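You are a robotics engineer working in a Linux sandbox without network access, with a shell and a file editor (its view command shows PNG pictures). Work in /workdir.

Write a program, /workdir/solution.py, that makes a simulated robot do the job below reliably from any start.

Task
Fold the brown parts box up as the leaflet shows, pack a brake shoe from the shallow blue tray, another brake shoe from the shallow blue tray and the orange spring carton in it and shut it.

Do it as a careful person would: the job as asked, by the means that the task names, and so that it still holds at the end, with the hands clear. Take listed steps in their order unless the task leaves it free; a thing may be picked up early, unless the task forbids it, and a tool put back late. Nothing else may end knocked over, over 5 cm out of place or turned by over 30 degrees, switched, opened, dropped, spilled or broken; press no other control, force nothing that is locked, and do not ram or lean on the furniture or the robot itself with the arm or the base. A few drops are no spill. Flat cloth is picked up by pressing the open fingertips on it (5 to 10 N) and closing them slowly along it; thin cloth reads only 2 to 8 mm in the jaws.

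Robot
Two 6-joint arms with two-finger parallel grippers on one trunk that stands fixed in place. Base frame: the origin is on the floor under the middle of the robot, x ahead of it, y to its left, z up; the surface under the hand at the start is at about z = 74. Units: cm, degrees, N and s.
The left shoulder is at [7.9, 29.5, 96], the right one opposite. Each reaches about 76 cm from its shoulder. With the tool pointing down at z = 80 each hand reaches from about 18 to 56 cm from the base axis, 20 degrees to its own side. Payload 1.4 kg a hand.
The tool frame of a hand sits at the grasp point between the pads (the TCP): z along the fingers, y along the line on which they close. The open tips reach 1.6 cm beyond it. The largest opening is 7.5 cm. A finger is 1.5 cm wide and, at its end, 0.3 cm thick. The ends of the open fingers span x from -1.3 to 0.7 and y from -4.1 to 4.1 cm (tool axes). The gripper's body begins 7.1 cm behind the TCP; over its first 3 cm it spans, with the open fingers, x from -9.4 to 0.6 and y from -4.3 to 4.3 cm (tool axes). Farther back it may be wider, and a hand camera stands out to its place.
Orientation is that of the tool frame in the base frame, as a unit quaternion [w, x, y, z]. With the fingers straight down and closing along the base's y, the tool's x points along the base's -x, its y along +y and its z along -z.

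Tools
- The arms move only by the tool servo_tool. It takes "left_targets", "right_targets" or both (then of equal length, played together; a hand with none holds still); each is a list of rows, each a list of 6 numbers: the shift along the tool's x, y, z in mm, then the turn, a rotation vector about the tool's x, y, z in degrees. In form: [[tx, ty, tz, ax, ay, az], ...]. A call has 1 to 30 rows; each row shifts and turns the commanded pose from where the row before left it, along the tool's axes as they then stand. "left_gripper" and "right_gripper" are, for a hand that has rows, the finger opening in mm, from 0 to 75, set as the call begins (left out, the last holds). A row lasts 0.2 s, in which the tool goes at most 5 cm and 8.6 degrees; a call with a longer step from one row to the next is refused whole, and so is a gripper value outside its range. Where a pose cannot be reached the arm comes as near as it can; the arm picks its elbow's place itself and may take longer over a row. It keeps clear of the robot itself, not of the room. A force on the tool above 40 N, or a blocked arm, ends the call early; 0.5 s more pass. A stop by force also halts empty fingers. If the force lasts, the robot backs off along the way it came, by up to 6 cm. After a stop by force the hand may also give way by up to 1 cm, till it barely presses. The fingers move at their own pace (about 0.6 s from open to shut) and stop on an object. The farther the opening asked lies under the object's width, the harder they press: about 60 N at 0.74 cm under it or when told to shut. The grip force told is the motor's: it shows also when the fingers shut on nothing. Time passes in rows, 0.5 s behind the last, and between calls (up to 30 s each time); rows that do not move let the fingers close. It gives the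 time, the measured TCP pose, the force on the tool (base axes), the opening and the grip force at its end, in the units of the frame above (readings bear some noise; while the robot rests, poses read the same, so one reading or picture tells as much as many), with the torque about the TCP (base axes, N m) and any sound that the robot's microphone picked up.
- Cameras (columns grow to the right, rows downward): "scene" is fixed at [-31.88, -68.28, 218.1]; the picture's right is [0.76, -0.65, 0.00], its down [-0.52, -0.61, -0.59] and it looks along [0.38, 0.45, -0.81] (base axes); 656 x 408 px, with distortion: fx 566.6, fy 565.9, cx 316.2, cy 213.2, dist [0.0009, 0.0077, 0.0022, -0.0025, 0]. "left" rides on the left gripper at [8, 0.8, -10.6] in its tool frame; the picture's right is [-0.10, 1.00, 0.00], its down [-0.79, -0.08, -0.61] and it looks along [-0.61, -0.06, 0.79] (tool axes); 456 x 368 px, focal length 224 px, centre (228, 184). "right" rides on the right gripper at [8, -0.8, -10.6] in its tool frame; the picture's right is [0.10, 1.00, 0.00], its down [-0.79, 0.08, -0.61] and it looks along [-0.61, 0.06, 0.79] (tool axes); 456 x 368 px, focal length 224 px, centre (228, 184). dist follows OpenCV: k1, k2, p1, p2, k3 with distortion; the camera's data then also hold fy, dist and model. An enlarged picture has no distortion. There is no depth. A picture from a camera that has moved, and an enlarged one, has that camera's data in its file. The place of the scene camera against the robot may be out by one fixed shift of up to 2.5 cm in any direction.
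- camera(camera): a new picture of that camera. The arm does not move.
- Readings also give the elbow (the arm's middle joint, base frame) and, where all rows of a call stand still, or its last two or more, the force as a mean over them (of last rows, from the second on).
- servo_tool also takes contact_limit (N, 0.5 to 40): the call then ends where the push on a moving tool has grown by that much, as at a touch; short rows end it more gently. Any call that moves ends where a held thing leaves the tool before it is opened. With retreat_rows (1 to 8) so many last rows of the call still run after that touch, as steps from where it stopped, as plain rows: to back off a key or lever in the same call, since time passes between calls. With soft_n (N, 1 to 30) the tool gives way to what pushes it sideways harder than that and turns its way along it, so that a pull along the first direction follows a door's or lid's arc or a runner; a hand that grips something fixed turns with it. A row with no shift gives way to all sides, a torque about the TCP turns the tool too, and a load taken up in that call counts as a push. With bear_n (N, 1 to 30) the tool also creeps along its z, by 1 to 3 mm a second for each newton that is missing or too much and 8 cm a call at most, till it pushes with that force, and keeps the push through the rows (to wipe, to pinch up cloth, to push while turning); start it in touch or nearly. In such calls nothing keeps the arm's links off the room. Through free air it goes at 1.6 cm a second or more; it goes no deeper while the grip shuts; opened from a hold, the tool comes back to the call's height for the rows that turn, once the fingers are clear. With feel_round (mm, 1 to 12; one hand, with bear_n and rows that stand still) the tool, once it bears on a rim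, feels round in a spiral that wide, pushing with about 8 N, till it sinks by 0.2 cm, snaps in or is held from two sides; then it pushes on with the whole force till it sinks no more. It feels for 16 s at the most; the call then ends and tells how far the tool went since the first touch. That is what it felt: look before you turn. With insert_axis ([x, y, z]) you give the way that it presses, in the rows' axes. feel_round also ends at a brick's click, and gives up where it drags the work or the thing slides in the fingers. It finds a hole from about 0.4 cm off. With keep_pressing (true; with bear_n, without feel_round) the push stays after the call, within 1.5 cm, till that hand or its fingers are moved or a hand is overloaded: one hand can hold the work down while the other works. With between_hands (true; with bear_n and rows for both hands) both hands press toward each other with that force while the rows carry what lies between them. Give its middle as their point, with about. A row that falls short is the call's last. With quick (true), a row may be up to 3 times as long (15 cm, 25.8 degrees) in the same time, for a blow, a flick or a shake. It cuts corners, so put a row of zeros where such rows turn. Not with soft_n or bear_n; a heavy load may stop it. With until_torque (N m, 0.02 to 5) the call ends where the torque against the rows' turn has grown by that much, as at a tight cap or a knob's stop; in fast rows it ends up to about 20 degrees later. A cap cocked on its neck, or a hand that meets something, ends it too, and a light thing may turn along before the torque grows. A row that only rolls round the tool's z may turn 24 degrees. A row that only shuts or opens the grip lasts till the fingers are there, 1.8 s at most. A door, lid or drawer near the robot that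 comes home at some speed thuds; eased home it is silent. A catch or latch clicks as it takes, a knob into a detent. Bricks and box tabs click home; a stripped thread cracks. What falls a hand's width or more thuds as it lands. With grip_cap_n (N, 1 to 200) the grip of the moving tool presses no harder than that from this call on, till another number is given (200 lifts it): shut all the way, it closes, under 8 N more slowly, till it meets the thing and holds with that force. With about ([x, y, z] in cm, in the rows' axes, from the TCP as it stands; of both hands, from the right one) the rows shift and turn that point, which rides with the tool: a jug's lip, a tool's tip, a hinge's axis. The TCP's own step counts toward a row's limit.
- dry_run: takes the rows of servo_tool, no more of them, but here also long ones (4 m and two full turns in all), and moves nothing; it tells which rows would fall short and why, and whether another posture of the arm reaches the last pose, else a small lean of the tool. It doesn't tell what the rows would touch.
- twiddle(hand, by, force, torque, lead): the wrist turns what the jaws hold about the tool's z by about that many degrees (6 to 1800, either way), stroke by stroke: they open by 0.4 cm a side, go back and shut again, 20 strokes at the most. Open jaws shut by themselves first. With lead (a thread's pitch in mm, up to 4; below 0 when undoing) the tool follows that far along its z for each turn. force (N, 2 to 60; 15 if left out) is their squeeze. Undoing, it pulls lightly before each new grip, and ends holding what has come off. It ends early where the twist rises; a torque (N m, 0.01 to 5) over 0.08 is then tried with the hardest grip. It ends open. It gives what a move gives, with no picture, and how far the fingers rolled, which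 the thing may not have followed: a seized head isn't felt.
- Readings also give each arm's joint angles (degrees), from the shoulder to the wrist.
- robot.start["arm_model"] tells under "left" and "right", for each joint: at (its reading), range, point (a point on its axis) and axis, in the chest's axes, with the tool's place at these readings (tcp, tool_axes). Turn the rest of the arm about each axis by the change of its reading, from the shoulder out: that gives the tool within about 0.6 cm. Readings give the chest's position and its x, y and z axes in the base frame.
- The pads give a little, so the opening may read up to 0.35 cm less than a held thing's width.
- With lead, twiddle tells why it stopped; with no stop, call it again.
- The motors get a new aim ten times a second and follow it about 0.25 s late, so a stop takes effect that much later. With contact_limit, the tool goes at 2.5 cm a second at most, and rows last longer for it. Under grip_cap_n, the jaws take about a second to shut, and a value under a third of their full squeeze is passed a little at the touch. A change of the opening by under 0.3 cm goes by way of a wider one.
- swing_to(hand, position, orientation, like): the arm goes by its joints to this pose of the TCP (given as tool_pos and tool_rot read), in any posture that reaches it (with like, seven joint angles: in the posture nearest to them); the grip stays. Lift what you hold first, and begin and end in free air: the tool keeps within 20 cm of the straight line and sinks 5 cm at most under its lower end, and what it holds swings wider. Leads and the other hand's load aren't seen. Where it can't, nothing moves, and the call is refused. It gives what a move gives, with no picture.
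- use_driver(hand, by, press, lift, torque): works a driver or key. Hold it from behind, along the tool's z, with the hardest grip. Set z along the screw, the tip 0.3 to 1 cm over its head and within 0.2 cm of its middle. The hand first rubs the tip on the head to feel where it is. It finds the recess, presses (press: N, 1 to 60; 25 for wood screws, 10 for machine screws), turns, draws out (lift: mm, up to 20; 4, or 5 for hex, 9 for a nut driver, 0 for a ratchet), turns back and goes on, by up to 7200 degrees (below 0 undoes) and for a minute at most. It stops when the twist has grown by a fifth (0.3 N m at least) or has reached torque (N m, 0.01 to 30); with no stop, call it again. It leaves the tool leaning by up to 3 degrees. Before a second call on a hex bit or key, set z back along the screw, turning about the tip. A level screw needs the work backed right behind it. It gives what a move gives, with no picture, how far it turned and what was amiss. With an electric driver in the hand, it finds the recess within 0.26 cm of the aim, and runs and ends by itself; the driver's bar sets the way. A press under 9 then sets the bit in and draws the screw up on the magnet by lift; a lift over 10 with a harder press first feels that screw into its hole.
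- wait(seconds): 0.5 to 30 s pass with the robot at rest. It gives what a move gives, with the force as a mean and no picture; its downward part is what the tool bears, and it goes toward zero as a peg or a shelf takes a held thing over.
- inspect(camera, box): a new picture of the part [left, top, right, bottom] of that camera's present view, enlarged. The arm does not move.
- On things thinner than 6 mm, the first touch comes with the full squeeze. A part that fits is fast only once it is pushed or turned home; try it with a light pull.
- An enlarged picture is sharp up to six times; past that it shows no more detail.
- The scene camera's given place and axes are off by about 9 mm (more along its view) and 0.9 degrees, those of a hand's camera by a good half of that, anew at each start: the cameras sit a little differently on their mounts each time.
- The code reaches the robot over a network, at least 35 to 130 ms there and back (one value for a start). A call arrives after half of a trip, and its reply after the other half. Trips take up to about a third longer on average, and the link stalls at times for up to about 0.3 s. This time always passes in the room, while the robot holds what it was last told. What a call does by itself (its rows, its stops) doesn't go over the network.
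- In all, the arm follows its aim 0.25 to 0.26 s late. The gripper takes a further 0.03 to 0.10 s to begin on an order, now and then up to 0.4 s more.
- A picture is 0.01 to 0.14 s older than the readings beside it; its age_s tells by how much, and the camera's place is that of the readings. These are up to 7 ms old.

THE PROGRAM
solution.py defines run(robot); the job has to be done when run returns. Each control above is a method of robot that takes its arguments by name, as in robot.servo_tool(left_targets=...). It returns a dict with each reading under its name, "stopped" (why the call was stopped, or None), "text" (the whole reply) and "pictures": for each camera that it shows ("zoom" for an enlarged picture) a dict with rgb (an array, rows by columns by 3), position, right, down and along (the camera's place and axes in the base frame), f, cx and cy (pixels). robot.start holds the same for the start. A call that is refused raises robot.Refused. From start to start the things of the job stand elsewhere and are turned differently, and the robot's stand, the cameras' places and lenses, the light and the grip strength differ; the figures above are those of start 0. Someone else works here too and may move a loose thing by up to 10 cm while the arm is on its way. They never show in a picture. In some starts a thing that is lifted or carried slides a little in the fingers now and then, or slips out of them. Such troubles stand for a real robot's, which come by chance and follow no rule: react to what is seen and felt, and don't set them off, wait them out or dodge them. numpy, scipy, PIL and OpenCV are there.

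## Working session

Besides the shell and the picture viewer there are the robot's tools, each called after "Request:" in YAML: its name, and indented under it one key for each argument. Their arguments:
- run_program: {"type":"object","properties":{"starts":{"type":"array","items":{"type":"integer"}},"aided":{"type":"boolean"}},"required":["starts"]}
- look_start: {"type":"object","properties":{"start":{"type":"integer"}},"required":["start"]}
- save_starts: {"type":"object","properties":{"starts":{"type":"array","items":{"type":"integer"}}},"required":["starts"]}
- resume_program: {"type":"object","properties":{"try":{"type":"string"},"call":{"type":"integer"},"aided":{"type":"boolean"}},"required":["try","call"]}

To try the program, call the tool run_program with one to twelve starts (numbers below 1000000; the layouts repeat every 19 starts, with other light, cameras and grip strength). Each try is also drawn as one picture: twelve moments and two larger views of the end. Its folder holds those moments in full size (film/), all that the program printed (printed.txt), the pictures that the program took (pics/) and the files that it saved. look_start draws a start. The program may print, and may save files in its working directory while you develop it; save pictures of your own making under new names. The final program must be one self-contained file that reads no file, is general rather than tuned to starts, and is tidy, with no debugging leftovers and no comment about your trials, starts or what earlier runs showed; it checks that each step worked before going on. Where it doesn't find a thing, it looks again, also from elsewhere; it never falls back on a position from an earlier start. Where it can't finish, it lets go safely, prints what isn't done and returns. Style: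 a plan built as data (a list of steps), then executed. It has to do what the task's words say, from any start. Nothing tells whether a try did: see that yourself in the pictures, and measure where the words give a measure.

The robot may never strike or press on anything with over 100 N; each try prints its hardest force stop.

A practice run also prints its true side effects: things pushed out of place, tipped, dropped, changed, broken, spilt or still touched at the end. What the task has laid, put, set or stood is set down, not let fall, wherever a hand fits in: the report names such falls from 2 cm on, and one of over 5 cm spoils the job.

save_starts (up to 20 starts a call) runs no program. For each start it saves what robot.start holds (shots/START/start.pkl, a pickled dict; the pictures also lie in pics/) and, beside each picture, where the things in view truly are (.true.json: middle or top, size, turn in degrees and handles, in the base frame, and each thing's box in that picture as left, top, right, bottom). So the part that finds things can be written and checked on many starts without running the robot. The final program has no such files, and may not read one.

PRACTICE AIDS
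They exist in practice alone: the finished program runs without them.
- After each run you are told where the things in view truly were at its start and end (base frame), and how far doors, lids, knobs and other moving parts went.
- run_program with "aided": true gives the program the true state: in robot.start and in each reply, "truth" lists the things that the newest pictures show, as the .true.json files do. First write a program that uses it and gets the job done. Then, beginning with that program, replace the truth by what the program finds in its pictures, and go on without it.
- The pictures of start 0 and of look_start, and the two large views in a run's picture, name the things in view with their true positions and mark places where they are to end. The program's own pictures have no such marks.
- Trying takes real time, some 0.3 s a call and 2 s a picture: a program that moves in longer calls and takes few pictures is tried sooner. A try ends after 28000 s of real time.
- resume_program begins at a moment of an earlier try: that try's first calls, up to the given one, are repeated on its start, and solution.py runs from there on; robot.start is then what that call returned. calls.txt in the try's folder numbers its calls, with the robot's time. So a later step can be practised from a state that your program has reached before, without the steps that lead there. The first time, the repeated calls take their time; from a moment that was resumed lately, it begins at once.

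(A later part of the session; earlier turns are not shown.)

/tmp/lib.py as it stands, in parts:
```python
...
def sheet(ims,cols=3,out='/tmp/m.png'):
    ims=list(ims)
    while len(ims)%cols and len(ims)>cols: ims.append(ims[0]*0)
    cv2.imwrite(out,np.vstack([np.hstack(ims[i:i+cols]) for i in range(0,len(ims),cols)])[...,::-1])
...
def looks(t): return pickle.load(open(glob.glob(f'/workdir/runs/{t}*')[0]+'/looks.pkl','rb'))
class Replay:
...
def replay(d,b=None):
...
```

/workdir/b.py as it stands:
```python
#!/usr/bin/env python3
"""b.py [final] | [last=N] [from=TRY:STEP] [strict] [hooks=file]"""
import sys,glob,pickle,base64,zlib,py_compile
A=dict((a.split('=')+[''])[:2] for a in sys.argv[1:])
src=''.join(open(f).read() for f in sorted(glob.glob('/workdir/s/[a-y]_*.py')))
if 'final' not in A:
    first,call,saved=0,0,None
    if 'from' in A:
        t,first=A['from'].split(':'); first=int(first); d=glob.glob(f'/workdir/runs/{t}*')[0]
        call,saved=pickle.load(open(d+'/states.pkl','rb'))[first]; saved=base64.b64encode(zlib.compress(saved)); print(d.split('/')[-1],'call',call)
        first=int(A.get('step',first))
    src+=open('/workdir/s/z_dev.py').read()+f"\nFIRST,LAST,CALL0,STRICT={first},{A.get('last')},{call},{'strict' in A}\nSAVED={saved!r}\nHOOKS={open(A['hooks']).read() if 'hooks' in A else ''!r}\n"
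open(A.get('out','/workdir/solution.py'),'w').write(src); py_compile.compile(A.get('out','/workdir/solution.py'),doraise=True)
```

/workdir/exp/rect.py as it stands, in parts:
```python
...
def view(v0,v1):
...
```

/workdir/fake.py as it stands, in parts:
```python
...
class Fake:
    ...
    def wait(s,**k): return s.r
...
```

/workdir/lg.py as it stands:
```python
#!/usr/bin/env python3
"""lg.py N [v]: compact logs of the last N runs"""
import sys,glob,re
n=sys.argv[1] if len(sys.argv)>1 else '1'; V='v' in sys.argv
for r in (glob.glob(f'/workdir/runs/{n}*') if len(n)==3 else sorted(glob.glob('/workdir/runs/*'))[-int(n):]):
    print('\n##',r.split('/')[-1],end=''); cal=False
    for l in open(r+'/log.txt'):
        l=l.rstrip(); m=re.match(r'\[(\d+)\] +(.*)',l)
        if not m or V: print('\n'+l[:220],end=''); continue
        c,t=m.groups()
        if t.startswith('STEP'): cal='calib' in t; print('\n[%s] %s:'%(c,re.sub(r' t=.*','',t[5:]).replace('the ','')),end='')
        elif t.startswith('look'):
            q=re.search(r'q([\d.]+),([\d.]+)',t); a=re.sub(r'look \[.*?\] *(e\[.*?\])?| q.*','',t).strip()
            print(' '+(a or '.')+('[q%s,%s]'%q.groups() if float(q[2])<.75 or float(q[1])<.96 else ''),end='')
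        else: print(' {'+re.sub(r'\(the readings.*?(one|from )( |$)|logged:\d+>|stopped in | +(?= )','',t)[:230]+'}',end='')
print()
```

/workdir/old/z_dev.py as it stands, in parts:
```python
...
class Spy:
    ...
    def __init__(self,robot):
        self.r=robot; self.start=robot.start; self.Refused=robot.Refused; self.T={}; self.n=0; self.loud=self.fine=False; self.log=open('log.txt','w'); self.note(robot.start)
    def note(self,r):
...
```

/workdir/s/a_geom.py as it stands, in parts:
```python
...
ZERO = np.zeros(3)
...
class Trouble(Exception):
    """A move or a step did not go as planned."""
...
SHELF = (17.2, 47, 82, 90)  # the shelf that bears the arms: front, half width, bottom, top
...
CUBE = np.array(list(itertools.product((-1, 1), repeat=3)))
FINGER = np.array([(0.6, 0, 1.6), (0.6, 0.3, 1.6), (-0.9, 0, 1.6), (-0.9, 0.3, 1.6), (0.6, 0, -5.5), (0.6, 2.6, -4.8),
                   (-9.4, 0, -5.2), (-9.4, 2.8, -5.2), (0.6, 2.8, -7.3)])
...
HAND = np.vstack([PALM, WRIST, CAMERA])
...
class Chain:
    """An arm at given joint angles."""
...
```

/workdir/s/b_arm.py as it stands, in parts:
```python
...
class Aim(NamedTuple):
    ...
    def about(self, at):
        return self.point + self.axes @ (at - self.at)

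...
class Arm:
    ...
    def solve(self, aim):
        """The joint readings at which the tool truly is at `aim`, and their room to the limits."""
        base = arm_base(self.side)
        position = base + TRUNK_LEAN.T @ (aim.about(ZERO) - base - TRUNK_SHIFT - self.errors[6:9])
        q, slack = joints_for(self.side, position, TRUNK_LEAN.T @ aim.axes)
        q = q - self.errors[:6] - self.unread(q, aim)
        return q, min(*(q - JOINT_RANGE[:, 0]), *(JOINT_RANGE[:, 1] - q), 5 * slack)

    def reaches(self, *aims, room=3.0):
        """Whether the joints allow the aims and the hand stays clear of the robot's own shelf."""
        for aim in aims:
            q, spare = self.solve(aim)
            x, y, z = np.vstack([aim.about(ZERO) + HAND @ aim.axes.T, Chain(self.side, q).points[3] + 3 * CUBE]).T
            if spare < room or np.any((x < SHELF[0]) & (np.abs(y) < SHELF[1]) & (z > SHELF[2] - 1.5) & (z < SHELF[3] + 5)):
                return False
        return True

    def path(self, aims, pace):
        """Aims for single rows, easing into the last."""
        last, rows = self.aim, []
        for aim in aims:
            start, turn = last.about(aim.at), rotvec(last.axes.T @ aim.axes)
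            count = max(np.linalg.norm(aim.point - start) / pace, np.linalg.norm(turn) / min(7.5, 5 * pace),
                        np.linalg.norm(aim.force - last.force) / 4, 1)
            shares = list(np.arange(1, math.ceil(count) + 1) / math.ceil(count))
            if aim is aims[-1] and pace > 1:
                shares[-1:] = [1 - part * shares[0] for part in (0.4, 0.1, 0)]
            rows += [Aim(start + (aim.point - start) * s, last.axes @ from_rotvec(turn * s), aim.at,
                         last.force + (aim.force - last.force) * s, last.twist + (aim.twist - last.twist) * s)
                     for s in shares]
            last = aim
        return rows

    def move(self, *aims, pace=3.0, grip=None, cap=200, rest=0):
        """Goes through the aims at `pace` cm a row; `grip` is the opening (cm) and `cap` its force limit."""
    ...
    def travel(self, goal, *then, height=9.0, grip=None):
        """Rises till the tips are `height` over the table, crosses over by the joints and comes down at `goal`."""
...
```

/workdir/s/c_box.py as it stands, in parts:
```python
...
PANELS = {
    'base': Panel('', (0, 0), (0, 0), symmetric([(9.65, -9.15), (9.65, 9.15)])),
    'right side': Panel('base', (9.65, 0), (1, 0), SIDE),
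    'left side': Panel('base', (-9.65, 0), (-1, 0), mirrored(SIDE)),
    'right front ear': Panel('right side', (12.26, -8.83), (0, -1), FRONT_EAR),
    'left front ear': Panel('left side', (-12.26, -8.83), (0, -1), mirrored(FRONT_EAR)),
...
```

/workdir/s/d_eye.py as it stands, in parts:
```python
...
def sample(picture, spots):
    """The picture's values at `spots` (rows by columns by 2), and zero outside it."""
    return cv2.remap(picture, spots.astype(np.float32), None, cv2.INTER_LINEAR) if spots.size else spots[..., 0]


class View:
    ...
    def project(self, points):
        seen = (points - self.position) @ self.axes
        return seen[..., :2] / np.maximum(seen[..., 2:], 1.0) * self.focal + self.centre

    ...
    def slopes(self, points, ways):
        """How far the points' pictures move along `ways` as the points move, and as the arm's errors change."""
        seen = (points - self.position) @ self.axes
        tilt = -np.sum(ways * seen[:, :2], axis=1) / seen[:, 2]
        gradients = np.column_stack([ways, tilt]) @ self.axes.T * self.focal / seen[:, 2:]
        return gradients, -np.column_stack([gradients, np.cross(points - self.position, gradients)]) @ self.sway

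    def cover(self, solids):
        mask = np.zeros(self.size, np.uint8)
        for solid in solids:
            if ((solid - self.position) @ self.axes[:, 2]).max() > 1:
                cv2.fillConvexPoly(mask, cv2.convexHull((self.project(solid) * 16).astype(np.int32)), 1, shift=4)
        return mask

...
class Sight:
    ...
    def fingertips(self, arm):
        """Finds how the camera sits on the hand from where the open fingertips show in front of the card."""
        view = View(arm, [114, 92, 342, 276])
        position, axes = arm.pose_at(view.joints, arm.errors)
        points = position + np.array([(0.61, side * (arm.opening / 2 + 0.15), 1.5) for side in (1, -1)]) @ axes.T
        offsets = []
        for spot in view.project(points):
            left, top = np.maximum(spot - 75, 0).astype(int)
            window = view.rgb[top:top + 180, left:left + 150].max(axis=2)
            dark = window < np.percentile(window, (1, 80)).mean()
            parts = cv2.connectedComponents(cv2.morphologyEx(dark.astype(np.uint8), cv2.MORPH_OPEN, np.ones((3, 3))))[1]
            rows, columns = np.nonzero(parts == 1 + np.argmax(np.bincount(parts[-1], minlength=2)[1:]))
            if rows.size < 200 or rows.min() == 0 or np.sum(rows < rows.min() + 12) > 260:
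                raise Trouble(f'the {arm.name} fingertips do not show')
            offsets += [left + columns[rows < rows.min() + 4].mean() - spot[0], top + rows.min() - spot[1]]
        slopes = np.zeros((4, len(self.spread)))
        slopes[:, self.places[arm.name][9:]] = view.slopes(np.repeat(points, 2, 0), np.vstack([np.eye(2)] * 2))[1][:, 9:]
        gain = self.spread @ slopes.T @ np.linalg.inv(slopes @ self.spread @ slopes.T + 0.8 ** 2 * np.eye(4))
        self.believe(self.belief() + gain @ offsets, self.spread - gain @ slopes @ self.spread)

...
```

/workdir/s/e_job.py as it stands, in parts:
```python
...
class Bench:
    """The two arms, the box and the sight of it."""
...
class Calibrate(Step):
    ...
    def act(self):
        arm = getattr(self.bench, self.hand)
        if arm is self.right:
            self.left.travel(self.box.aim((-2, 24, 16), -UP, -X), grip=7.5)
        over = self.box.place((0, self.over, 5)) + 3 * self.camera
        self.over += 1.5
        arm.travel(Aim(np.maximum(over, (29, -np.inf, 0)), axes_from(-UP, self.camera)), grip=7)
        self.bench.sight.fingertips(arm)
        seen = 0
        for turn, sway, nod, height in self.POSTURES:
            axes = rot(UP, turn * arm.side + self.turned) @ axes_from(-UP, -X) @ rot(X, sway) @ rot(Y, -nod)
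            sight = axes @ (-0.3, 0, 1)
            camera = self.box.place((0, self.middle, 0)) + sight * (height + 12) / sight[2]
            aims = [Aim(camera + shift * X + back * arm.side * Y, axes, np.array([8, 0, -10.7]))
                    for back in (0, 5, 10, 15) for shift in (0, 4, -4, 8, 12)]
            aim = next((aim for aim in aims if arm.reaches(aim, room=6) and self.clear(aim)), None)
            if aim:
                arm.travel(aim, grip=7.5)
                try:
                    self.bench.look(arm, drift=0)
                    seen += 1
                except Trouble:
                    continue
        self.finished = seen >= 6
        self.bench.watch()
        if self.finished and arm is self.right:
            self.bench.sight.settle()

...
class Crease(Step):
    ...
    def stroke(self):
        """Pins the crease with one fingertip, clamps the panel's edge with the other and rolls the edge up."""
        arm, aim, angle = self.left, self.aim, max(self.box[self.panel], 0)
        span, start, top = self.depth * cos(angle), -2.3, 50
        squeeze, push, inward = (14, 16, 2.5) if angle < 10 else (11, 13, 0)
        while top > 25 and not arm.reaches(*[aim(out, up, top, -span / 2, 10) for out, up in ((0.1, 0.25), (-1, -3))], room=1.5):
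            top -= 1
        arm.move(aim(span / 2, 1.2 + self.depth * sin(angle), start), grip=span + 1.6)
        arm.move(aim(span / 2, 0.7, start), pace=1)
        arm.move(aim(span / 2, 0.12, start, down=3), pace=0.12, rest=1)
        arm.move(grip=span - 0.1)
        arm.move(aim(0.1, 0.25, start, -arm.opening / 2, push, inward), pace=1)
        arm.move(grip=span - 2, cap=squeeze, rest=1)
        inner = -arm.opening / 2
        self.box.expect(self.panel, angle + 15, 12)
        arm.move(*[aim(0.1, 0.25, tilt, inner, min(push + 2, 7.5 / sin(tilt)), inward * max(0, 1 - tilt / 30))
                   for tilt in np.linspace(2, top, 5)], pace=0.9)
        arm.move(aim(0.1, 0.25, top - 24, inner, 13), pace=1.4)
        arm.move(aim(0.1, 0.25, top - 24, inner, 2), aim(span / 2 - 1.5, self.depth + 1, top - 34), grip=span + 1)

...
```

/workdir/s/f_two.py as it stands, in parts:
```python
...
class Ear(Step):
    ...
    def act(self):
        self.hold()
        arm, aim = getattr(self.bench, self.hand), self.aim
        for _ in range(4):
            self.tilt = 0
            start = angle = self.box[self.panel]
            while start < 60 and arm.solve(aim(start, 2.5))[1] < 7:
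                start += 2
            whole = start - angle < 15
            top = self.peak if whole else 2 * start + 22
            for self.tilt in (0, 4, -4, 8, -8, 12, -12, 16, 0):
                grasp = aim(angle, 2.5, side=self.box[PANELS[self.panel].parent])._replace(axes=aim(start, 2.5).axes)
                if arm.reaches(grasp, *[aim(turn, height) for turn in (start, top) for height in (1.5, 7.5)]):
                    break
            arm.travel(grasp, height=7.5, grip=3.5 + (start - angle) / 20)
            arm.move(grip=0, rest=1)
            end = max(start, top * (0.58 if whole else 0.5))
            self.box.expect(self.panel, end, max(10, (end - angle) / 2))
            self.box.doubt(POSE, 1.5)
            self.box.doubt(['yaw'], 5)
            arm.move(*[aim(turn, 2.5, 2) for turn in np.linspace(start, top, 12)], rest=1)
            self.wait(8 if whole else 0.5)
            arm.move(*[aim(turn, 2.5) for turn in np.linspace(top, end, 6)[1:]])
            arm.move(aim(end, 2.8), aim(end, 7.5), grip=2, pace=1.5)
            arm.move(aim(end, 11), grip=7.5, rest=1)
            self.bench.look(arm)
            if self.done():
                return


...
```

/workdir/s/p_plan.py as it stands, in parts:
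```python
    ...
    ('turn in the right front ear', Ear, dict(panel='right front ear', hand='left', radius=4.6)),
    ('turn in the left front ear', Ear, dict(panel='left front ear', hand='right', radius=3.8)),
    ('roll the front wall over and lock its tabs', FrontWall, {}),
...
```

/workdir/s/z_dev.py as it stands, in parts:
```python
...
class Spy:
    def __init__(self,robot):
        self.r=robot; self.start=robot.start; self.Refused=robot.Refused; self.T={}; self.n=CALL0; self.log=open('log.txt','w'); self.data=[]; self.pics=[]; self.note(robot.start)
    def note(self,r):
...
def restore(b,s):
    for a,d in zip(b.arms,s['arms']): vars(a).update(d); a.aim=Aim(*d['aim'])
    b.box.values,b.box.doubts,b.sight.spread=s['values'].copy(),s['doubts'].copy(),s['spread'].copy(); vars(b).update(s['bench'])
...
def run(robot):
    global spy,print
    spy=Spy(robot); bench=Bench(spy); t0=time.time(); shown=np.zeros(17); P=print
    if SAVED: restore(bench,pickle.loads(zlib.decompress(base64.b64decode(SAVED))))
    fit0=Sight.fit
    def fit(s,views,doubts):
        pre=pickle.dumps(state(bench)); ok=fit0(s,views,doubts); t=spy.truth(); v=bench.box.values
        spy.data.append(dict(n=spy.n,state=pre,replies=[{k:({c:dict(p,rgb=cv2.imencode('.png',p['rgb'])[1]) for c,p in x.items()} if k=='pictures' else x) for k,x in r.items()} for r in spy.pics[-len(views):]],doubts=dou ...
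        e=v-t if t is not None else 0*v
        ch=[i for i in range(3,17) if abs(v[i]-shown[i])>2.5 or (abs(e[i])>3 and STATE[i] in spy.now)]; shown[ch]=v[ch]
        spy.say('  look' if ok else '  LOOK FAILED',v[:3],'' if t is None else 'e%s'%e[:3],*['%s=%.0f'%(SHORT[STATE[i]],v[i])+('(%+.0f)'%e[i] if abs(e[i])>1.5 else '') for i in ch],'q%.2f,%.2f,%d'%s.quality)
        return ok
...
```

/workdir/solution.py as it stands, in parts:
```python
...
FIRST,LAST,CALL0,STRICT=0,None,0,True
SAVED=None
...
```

View /tmp/m.png

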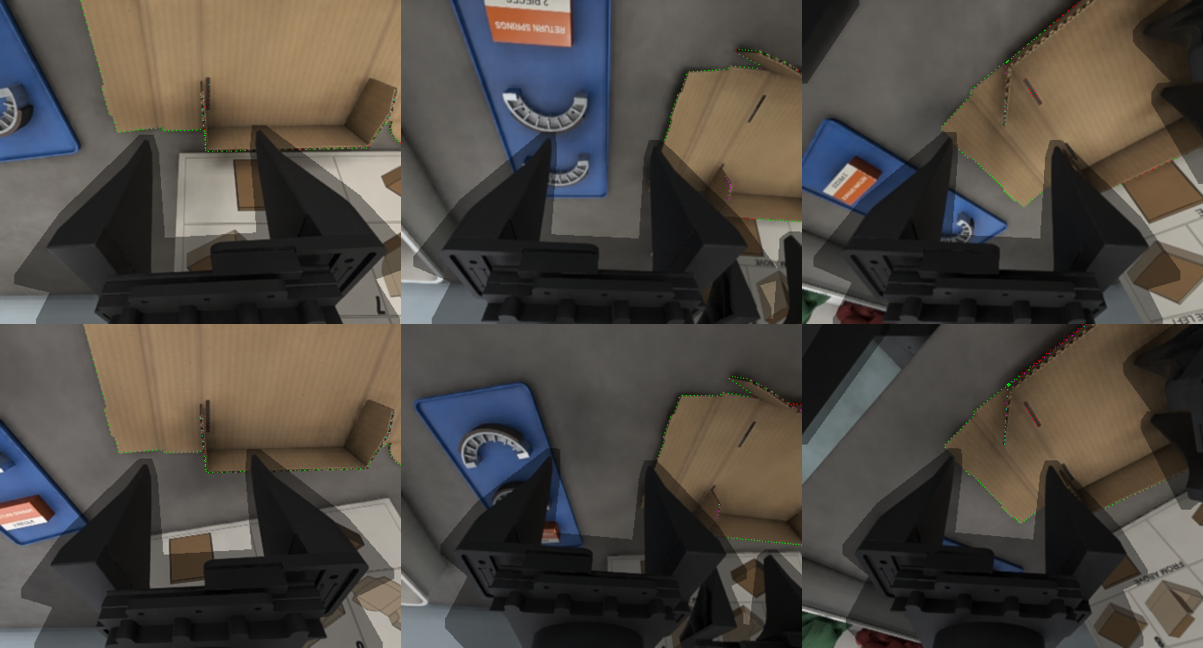

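```bash
cd /workdir; python3 - <<'E'
def sub(p,a,b):
    s=open(p).read(); assert s.count(a)==1,(p,a,s.count(a)); open(p,'w').write(s.replace(a,b))
import builtins; open('/workdir/ed.py','w').write('''def sub(p,a,b):
    import glob
    p=glob.glob('/workdir/s/'+p+'_*')[0] if len(p)==1 else p
    s=open(p).read(); assert s.count(a)==1,(p,a,s.count(a)); open(p,'w').write(s.replace(a,b))
def between(p,a,b,new):
    import glob
    p=glob.glob('/workdir/s/'+p+'_*')[0] if len(p)==1 else p
    s=open(p).read(); assert s.count(a)==1,(p,a,s.count(a)); i=s.index(a); j=s.index(b,i+1) if b else len(s); open(p,'w').write(s[:i]+new+s[j:])
''')
E
python3 - <<'E'
from ed import *
between('b',"    def reaches(self","    def path(",'''    def room(self, *aims):
        """The least room at the aims, to the joints' limits (degrees) and to the robot's own shelf (5 for a cm)."""
        rooms = []
        for aim in aims:
            q, room = self.solve(aim)
            x, y, z = np.vstack([aim.about(ZERO) + HAND @ aim.axes.T, Chain(self.side, q).points[3] + 3 * CUBE]).T
            nearest = x[(np.abs(y) < SHELF[1]) & (z > SHELF[2] - 1.5) & (z < SHELF[3] + 5)].min(initial=np.inf)
            rooms += [room, 3 + 5 * (nearest - SHELF[0])]
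        return min(rooms)

''')
sub('e',"arm.reaches(aim, room=6) and","arm.room(aim) > 5 and")
sub('e',"not arm.reaches(*[aim(out, up, top, -span / 2, 10) for out, up in ((0.1, 0.25), (-1, -3))], room=1.5):","arm.room(*[aim(out, up, top, -span / 2, 10) for out, up in ((0.1, 0.25), (-1, -3))]) < 2:")
between('f',"            for self.tilt in (0, 4,","            arm.move(grip=0, rest=1)",'''            rooms = {}
            for self.tilt in range(-12, 17, 2):
                rooms[self.tilt] = arm.room(*[aim(turn, height) for turn in (start, 90, top) for height in (2, 7.5)])
            self.tilt = max(rooms, key=lambda tilt: min(rooms[tilt], 5) - abs(tilt) / 20)
            grasp = aim(angle, 2.5, side=self.box[PANELS[self.panel].parent])._replace(axes=aim(start, 2.5).axes)
            arm.travel(grasp, height=7.5, grip=3.5 + (start - angle) / 20)
''')
sub('f',"for turn in (start, 90, top) for height","for turn in np.linspace(start, top, 3) for height")
sub('p',"hand='right', radius=3.8","hand='right', radius=4.2")
between('d',"        points = position + np.array([(0.61, side","        slopes = np.zeros((4,",'''        points, offsets = [], []
        for side in (1, -1):
            points += [position + axes @ (0.61, side * (arm.opening / 2 + 0.15), 1.5)] * 2
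            spot = view.project(points[-1])
            finger = view.cover([position + (FINGER + Y * arm.opening / 2) * (1, side, 1) @ axes.T])
            near = cv2.getRectSubPix(view.rgb.max(axis=2), (201, 201), tuple(spot.round()))
            likeness = cv2.matchTemplate(np.log(near + 5), cv2.getRectSubPix(np.float32(finger), (61, 61), tuple(spot.round())),
                                         cv2.TM_CCOEFF_NORMED)
            least, _, (left, top), _ = cv2.minMaxLoc(likeness)
            window = near[top + 10:top + 51, left + 15:left + 46]
            dark = np.uint8(window < np.percentile(window, (3, 70)).mean())
            rows, columns = np.nonzero(cv2.morphologyEx(dark, cv2.MORPH_OPEN, np.ones((3, 3))))
            if least > -0.6 or not rows.size or rows.min() == 0:
                raise Trouble(f'the {arm.name} fingertips do not show')
            offsets += list(spot.round() - spot + (left - 85 + columns[rows < rows.min() + 4].mean(), top - 90 + rows.min()))
''')
sub('d',"view.slopes(np.repeat(points, 2, 0), np","view.slopes(np.array(points), np")
# dev: several saved states
sub('z',"""    spy=Spy(robot); bench=Bench(spy); t0=time.time(); shown=np.zeros(17); P=print
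    if SAVED: restore(bench,pickle.loads(zlib.decompress(base64.b64decode(SAVED))))""","""    spy=Spy(robot); FIRST=0
    if SAVED: spy.start=spy.wait(seconds=.5)
    bench=Bench(spy); t0=time.time(); shown=np.zeros(17); P=print
    if SAVED:
        c,FIRST,s=min(((c,f,pickle.loads(s)) for c,f,s in pickle.loads(zlib.decompress(base64.b64decode(SAVED)))),key=lambda e:sum(np.linalg.norm(a.read[0]-d['read'][0]) for a,d in zip(bench.arms,e[2]['arms'])))
        restore(bench,s); spy.n+=c""")
sub('z',"self.n=CALL0","self.n=0")
between('b.py',"    first,call,saved=0,0,None","open(A.get('out'",'''    S=[]
    for e in A['from'].split(',') if 'from' in A else []:
        t,first=e.split(':'); first=int(first); d=glob.glob(f'/workdir/runs/{t}*')[0]
        call,saved=pickle.load(open(d+'/states.pkl','rb'))[first]; print(d.split('/')[-1],'call',call); S.append((call,int(A.get('step',first)),saved))
    saved=S and base64.b64encode(zlib.compress(pickle.dumps(S)))
    src+=open('/workdir/s/z_dev.py').read()+f"\\nLAST,STRICT={A.get('last')},{'strict' in A}\\nSAVED={saved!r}\\nHOOKS={open(A['hooks']).read() if 'hooks' in A else ''!r}\\n"
''')
E
cat runs/085_start14/pics/204_zoom.json | head -c 600; echo; cat > /tmp/t1.py <<'E'
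exec(open('/tmp/lib.py').read())
mm=cv2.minMaxLoc
def m2(a): r=mm(a); print(round(r[0],2),r[2],end=' '); return r
cv2.minMaxLoc=m2
for f in sorted(glob.glob('runs/08[2-9]*/pics/*zoom.png')):
    j=json.load(open(f[:-3]+'json')); b=Bench(Replay()); arm=b.left if int(f.split('/')[-1][:3])<30 else b.right
    b.robot.r=dict(pictures=dict(zoom={k:np.array(v) if isinstance(v,list) else v for k,v in j.items()}|dict(rgb=cv2.imread(f)[...,::-1]))); arm.opening=7
    try: b.sight.fingertips(arm); print(f[5:17],arm.name,arm.errors[9:])
    except Trouble as e: print(f,e)
for t in ('085_start9','085_start12'): print(pickle.loads(looks(t)[1]['state'])['arms'][0]['errors'][9:])
E
python3 /tmp/t1.py
```

```text
{"position": [37.93, -3.33, 91.65], "right": [-0.9952, -0.0987, 0.0028], "down": [-0.0766, 0.7891, 0.6094], "along": [-0.0624, 0.6063, -0.7929], "f": 448.7, "cx": 228.0, "cy": 184.0, "age_s": 0.03}
-0.88 (65, 60) -0.95 (47, 60) 083_start7/p left [-1.03  0.34  0.72 -0.07 -0.06  0.04]
-0.86 (64, 70) -0.93 (54, 72) 084_start11/ left [-0.55  0.35  0.49 -0.1  -0.03  0.54]
-0.67 (26, 51) -0.84 (68, 90) 084_start11/ right [ 1.32  1.15 -2.16 -0.63  0.    5.61]
-0.71 (22, 59) -0.81 (68, 91) 084_start11/ right [ 1.42  1.5  -2.55 -0.86 -0.01  7.99]
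-0.68 (26, 55) -0.84 (68, 90) 084_start11/ right [ 1.29  0.99 -1.99 -0.51  0.01  4.41]
-0.71 (26, 53) -0.82 (68, 91) 084_start11/ right [ 1.4   0.96 -2.13 -0.47  0.01  3.84]
-0.93 (82, 67) -0.93 (55, 69) 084_start14/ left [-1.07 -0.11  1.36  0.01 -0.03 -0.29]
-0.71 (54, 25) -0.86 (64, 69) 084_start14/ right [-0.23  1.4  -0.94 -0.9  -0.08  9.23]
-0.94 (88, 64) -0.92 (62, 68) 084_start9/p left [-1.1  -0.26  1.29  0.02 -0.03 -0.03]
-0.7 (60, 33) -0.85 (65, 86) 084_start9/p right [-0.    1.53 -0.58 -1.06 -0.04 11.18]
-0.9 (69, 67) -0.92 (67, 68) 085_start12/ left [-0.3   0.03 -0.01 -0.01 -0.03 -0.  ]
-0.88 (57, 74) -0.85 (74, 75) 085_start12/ right [ 0.42  0.06 -0.93 -0.01 -0.01 -0.24]
-0.91 (74, 69) -0.93 (63, 69) 085_start14/ left [-0.56 -0.04  0.49  0.01 -0.03 -0.19]
-0.91 (67, 69) -0.84 (72, 70) 085_start14/ right [-0.08  0.07 -0.31 -0.04 -0.03  0.32]
-0.92 (80, 66) -0.91 (70, 68) 085_start9/p left [-0.58 -0.23  0.44  0.04 -0.03 -0.18]
-0.9 (70, 82) -0.84 (73, 86) 085_start9/p right [ 0.23  0.03  0.06 -0.06  0.03  0.75]
[-0.54 -0.2   0.42  0.09 -0.13 -0.08]
[-0.28  0.04 -0.04 -0.07 -0.09  0.16]
```

```bash
cd /workdir; sed -i 's/least > -0.6 or/least > -0.74 or/' s/d_eye.py; python3 fake.py "[0]"; ./b.py strict from=085_start9:10,085_start12:10
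```

```text
0 360 10 8 {('guard', 'left', 'fold up the left wing', 'roll:225'): 16.0, ('guard', 'right', 'shut the lid', 'press:295'): 15.9}
085_start9 call 215
085_start12 call 213
```

Request:
resume_program:
  try: "085_start12"
  call: 213
  aided: true

```text
start 12: the program ran to its end; ended at 991 s after 272 calls; force stops 0; side effects: none; picture: runs/086_start12/film.png
truly, at the start (base frame, cm): brown parts box middle [33.1, 17.9, 74.1], turned -4.0 degrees; brake shoe middle [37.2, -21.4, 75.4], turned 109.0 degrees; brown parts box inside top [33.1, 18.1, 74.3], turned -4.0 degrees; brake shoe middle [46.3, -18.7, 75.4], turned 102.0 degrees; orange spring carton middle [55.4, -16.1, 75.4], turned 102.0 degrees; green t-shirt middle [35.5, -53.3, 79.3], its own corners (two of the hem, then the upper outer ends) [[42.1, -52.4, 74.6], [40.9, -49.8, 74.5], [44.2, -53.5, 74.5], [37.7, -42.7, 79.8]], the middle of its top edge [32.3, -49.6, 84.7], 11% lying open; brown parts box front wall middle [32.4, 6.2, 74.1], turned to -0.0 degrees (shut 90.0, open 0.0); large white tub middle [48.5, -54.0, 78.2], turned -90.0 degrees; brown parts box wall top middle [32.2, 3.3, 74.1], turned to -0.0 degrees (shut 90.0, open 0.0); brown parts box inner wall middle [32.0, 0.5, 74.1], turned to -0.0 degrees (shut 90.0, open 0.0); brown parts box left side middle [20.9, 18.7, 74.1], turned to 0.0 degrees (shut 90.0, open 0.0); brown parts box right front ear middle [44.5, 5.4, 74.1], turned to -0.0 degrees (shut 90.0, open 0.0); brown parts box right side middle [45.3, 17.1, 74.1], turned to 0.0 degrees (shut 90.0, open 0.0); brown parts box back wall middle [33.9, 29.6, 74.1], turned to -0.0 degrees (shut 90.0, open 0.0); red t-shirt middle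 [59.3, -53.4, 79.3], its own corners (two of the hem, then the upper outer ends) [[58.4, -46.9, 74.6], [55.8, -48.1, 74.5], [59.5, -44.8, 74.5], [48.7, -51.3, 79.8]], the middle of its top edge [55.6, -56.7, 84.7], 11% lying open; brown parts box left back ear middle [21.7, 30.4, 74.1], turned to 0.0 degrees (shut 90.0, open 0.0)
truly, at the end (base frame, cm): brake shoe middle [37.2, -21.4, 75.4], turned 109.0 degrees; brake shoe middle [46.3, -18.7, 75.4], turned 102.0 degrees; orange spring carton middle [55.4, -16.1, 75.4], turned 102.0 degrees; brown parts box back wall middle [36.9, 21.9, 76.7], turned to 87.6 degrees (shut 90.0, open 0.0); brown parts box lid middle [35.1, 13.6, 79.0], turned to 94.2 degrees (shut 90.0, open 0.0); brown parts box wall top middle [33.0, 4.2, 79.3], turned to 83.7 degrees (shut 90.0, open 0.0); brown parts box left side middle [25.5, 15.0, 76.7], turned to 89.6 degrees (shut 90.0, open 0.0); brown parts box front wall middle [32.9, 3.9, 76.7], turned to 89.5 degrees (shut 90.0, open 0.0); brown parts box inner wall middle [33.0, 4.6, 76.8], turned to 96.7 degrees (shut 90.0, open 0.0); brown parts box right side middle [44.3, 10.8, 76.7], turned to 89.6 degrees (shut 90.0, open 0.0); shallow blue tray middle [46.3, -18.7, 74.5], turned 106.0 degrees; box leaflet middle [68.2, 20.9, 87.3], turned -79.0 degrees; green t-shirt middle [35.5, -53.3, 79.3], its own corners (two of the hem, then the upper outer ends) [[42.1, -52.4, 74.6], [40.9, -49.8, 74.5], [44.2, -53.5, 74.5], [37.7, -42.7, 79.8]], the middle of its top edge [32.3, -49.6, 84.7], 11% lying open
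truly, parts that move: brown parts box front wall turns from 90 (shut) to 0 (open) degrees: -0 at the start, -0.7 to 90.6 on the way, 89.5 at the end; brown parts box wall top turns from 90 (shut) to 0 (open) degrees: -0 at the start, -1 to 84.8 on the way, 83.7 at the end; brown parts box inner wall turns from 90 (shut) to 0 (open) degrees: -0 at the start, -0 to 123.8 on the way, 96.7 at the end; brown parts box left side turns from 90 (shut) to 0 (open) degrees: 0 at the start, 0 to 150.5 on the way, 89.6 at the end; brown parts box right front ear turns from 90 (shut) to 0 (open) degrees: -0 at the start, -48 to 147.5 on the way, 89.6 at the end; brown parts box right side turns from 90 (shut) to 0 (open) degrees: 0 at the start, 0 to 153.1 on the way, 89.6 at the end; brown parts box back wall turns from 90 (shut) to 0 (open) degrees: -0 at the start, -2.1 to 90.5 on the way, 87.6 at the end; brown parts box left back ear turns from 90 (shut) to 0 (open) degrees: 0 at the start, -38.6 to 147.4 on the way, 89.6 at the end
```

```bash
cd /workdir; ./lg.py 1
```

```text
## 086_start12
[214] 10 turn in left front ear: RS=85 LS=85 rfe=86 lfe=-18 rbe=86 lbe=86 IW=16 LS=78(-5) rfe=91(+5) lfe=52(+5)[q1.00,0.72] LS=81 rfe=90(+4) lfe=78(+2)
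[236] 11 roll front wall over and lock its tabs: rfe=90(+4) {HEARD click, click} RS=88 LS=88 lfe=89 FW=88 WT=84 IW=96(+2)
[276] 12 draw lid clear of robot: . {held 1.82}
[284] 13 fold up left wing: . . lw=16 lw=33 FW=91(+2) lw=44 {held 2.16} RS=85(-5) FW=93(+3) lw=88
[348] 14 fold up right wing: RS=85(-5) FW=94(+4) RS=87(-3) FW=95(+5) rw=23 FW=95(+6) rw=38 {held 2.49} FW=96(+7) rw=63 {held 2.21} FW=97(+7) rw=89
[399] 15 break in flap: FW=98(+8) FW=98(+9) flap=22 FW=99(+10) flap=38
[426] 16 raise back wall and lid: FW=99(+9) WT=92(+8) IW=101(+6) {held 2.44} FW=96(+7) WT=92(+8) IW=101(+6) flap=44 {held 2.08} FW=94(+5) WT=92(+8) IW=99(+4) lw=85(-2) flap=89 lbe=84(-3) FW=94(+4) WT=93(+8) IW=99(+4) BW=44 LID=4(+2) flap=51
[456] 17 shut lid: rbe=86(-3) lbe=81(-9) FW=82(-7) WT=76(-8) IW=116(+19) BW=87 LID=90(-4) flap=86(+2) {ALL DONE} {END [ 34.9 12.9 -12.6] t0 RS=90 LS=90 rfe?=90 lfe?=90 rbe?=90 lbe?=90 FW=90 WT=84 IW=97 BW=88 LID=94 rw?=90 lw?=88 flap?=84 t=990/625}
```

```bash
cd /workdir
python3 - <<'E'
import json,glob
for n in (0,3,7,15,18):
    T=json.load(open(glob.glob(f'shots/{n}/pics/*scene.true.json')[0])); T=T if isinstance(T,list) else T.get('things',T)
    print(n,[(t['name'],t.get('size'),t.get('centre'),t.get('yaw')) for t in T if 'parts box' not in t['name'] and 'shirt' not in t['name']])
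print([t for t in T if 'shoe' in t['name']][0])
E
cat > /tmp/t1.py <<'E'
exec(open('/tmp/lib.py').read())
ims=[]
for t,its in (('085_start9',[(45.1,-12.4),(35.7,-13.4),(26.3,-14.5)]),('085_start12',[(37.2,-21.4),(46.3,-18.7),(55.4,-16.1)])):
    d=looks(t)[-2]; b,V=replay(d); v=V[1]
    for x,y in its:
        g=np.stack([*np.meshgrid(np.arange(-7,7,.04)+x,-np.arange(-7,7,.04)+y),np.full((350,350),76.4)],-1)
        ims.append(np.clip(sample(v.rgb,v.project(g))*1.2,0,255).astype(np.uint8))
sheet(ims,3)
E
python3 /tmp/t1.py
```

```text
0 [('brake shoe', [9.5, 5.0, 2.0], [42.2, -13.1, 75.4], -86.0), ('brake shoe', [9.5, 5.0, 2.0], [32.7, -13.1, 75.4], -93.0), ('orange spring carton', [7.5, 4.0, 2.0], [23.2, -13.2, 75.4], -93.0), ('shallow blue tray', [15.0, 32.0, 1.0], [32.7, -13.1, 74.5], -89.0)]
3 [('brake shoe', [9.5, 5.0, 2.0], [39.2, -22.7, 75.4], -96.0), ('brake shoe', [9.5, 5.0, 2.0], [48.7, -23.0, 75.4], -89.0), ('orange spring carton', [7.5, 4.0, 2.0], [29.7, -22.3, 75.4], -96.0), ('shallow blue tray', [15.0, 32.0, 1.0], [39.2, -22.7, 74.5], -92.0)]
7 [('brake shoe', [9.5, 5.0, 2.0], [37.7, -17.6, 75.4], -86.0), ('brake shoe', [9.5, 5.0, 2.0], [47.1, -16.2, 75.4], -79.0), ('orange spring carton', [7.5, 4.0, 2.0], [28.4, -18.9, 75.4], -86.0), ('large white tub', [30.0, 53.0, 8.5], [43.5, -54.0, 78.2], -90.0)]
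15 [('brake shoe', [9.5, 5.0, 2.0], [30.4, -14.8, 75.4], -178.0), ('brake shoe', [9.5, 5.0, 2.0], [31.4, -24.2, 75.4], -171.0), ('orange spring carton', [7.5, 4.0, 2.0], [29.4, -5.4, 75.4], -178.0), ('shallow blue tray', [15.0, 32.0, 1.0], [30.4, -14.8, 74.5], -174.0)]
18 [('brake shoe', [9.5, 5.0, 2.0], [54.9, -7.6, 75.4], 88.0), ('brake shoe', [9.5, 5.0, 2.0], [45.4, -7.9, 75.4], 95.0), ('orange spring carton', [7.5, 4.0, 2.0], [64.3, -7.3, 75.4], 88.0), ('large white tub', [30.0, 53.0, 8.5], [53.5, -44.0, 78.2], -90.0)]
{'name': 'brake shoe', 'centre': [54.9, -7.6, 75.4], 'size': [9.5, 5.0, 2.0], 'yaw': 88.0, 'tilt': 0, 'foot_top_z': [74.4, 76.4], 'box': [398, 219, 429, 254]}
```

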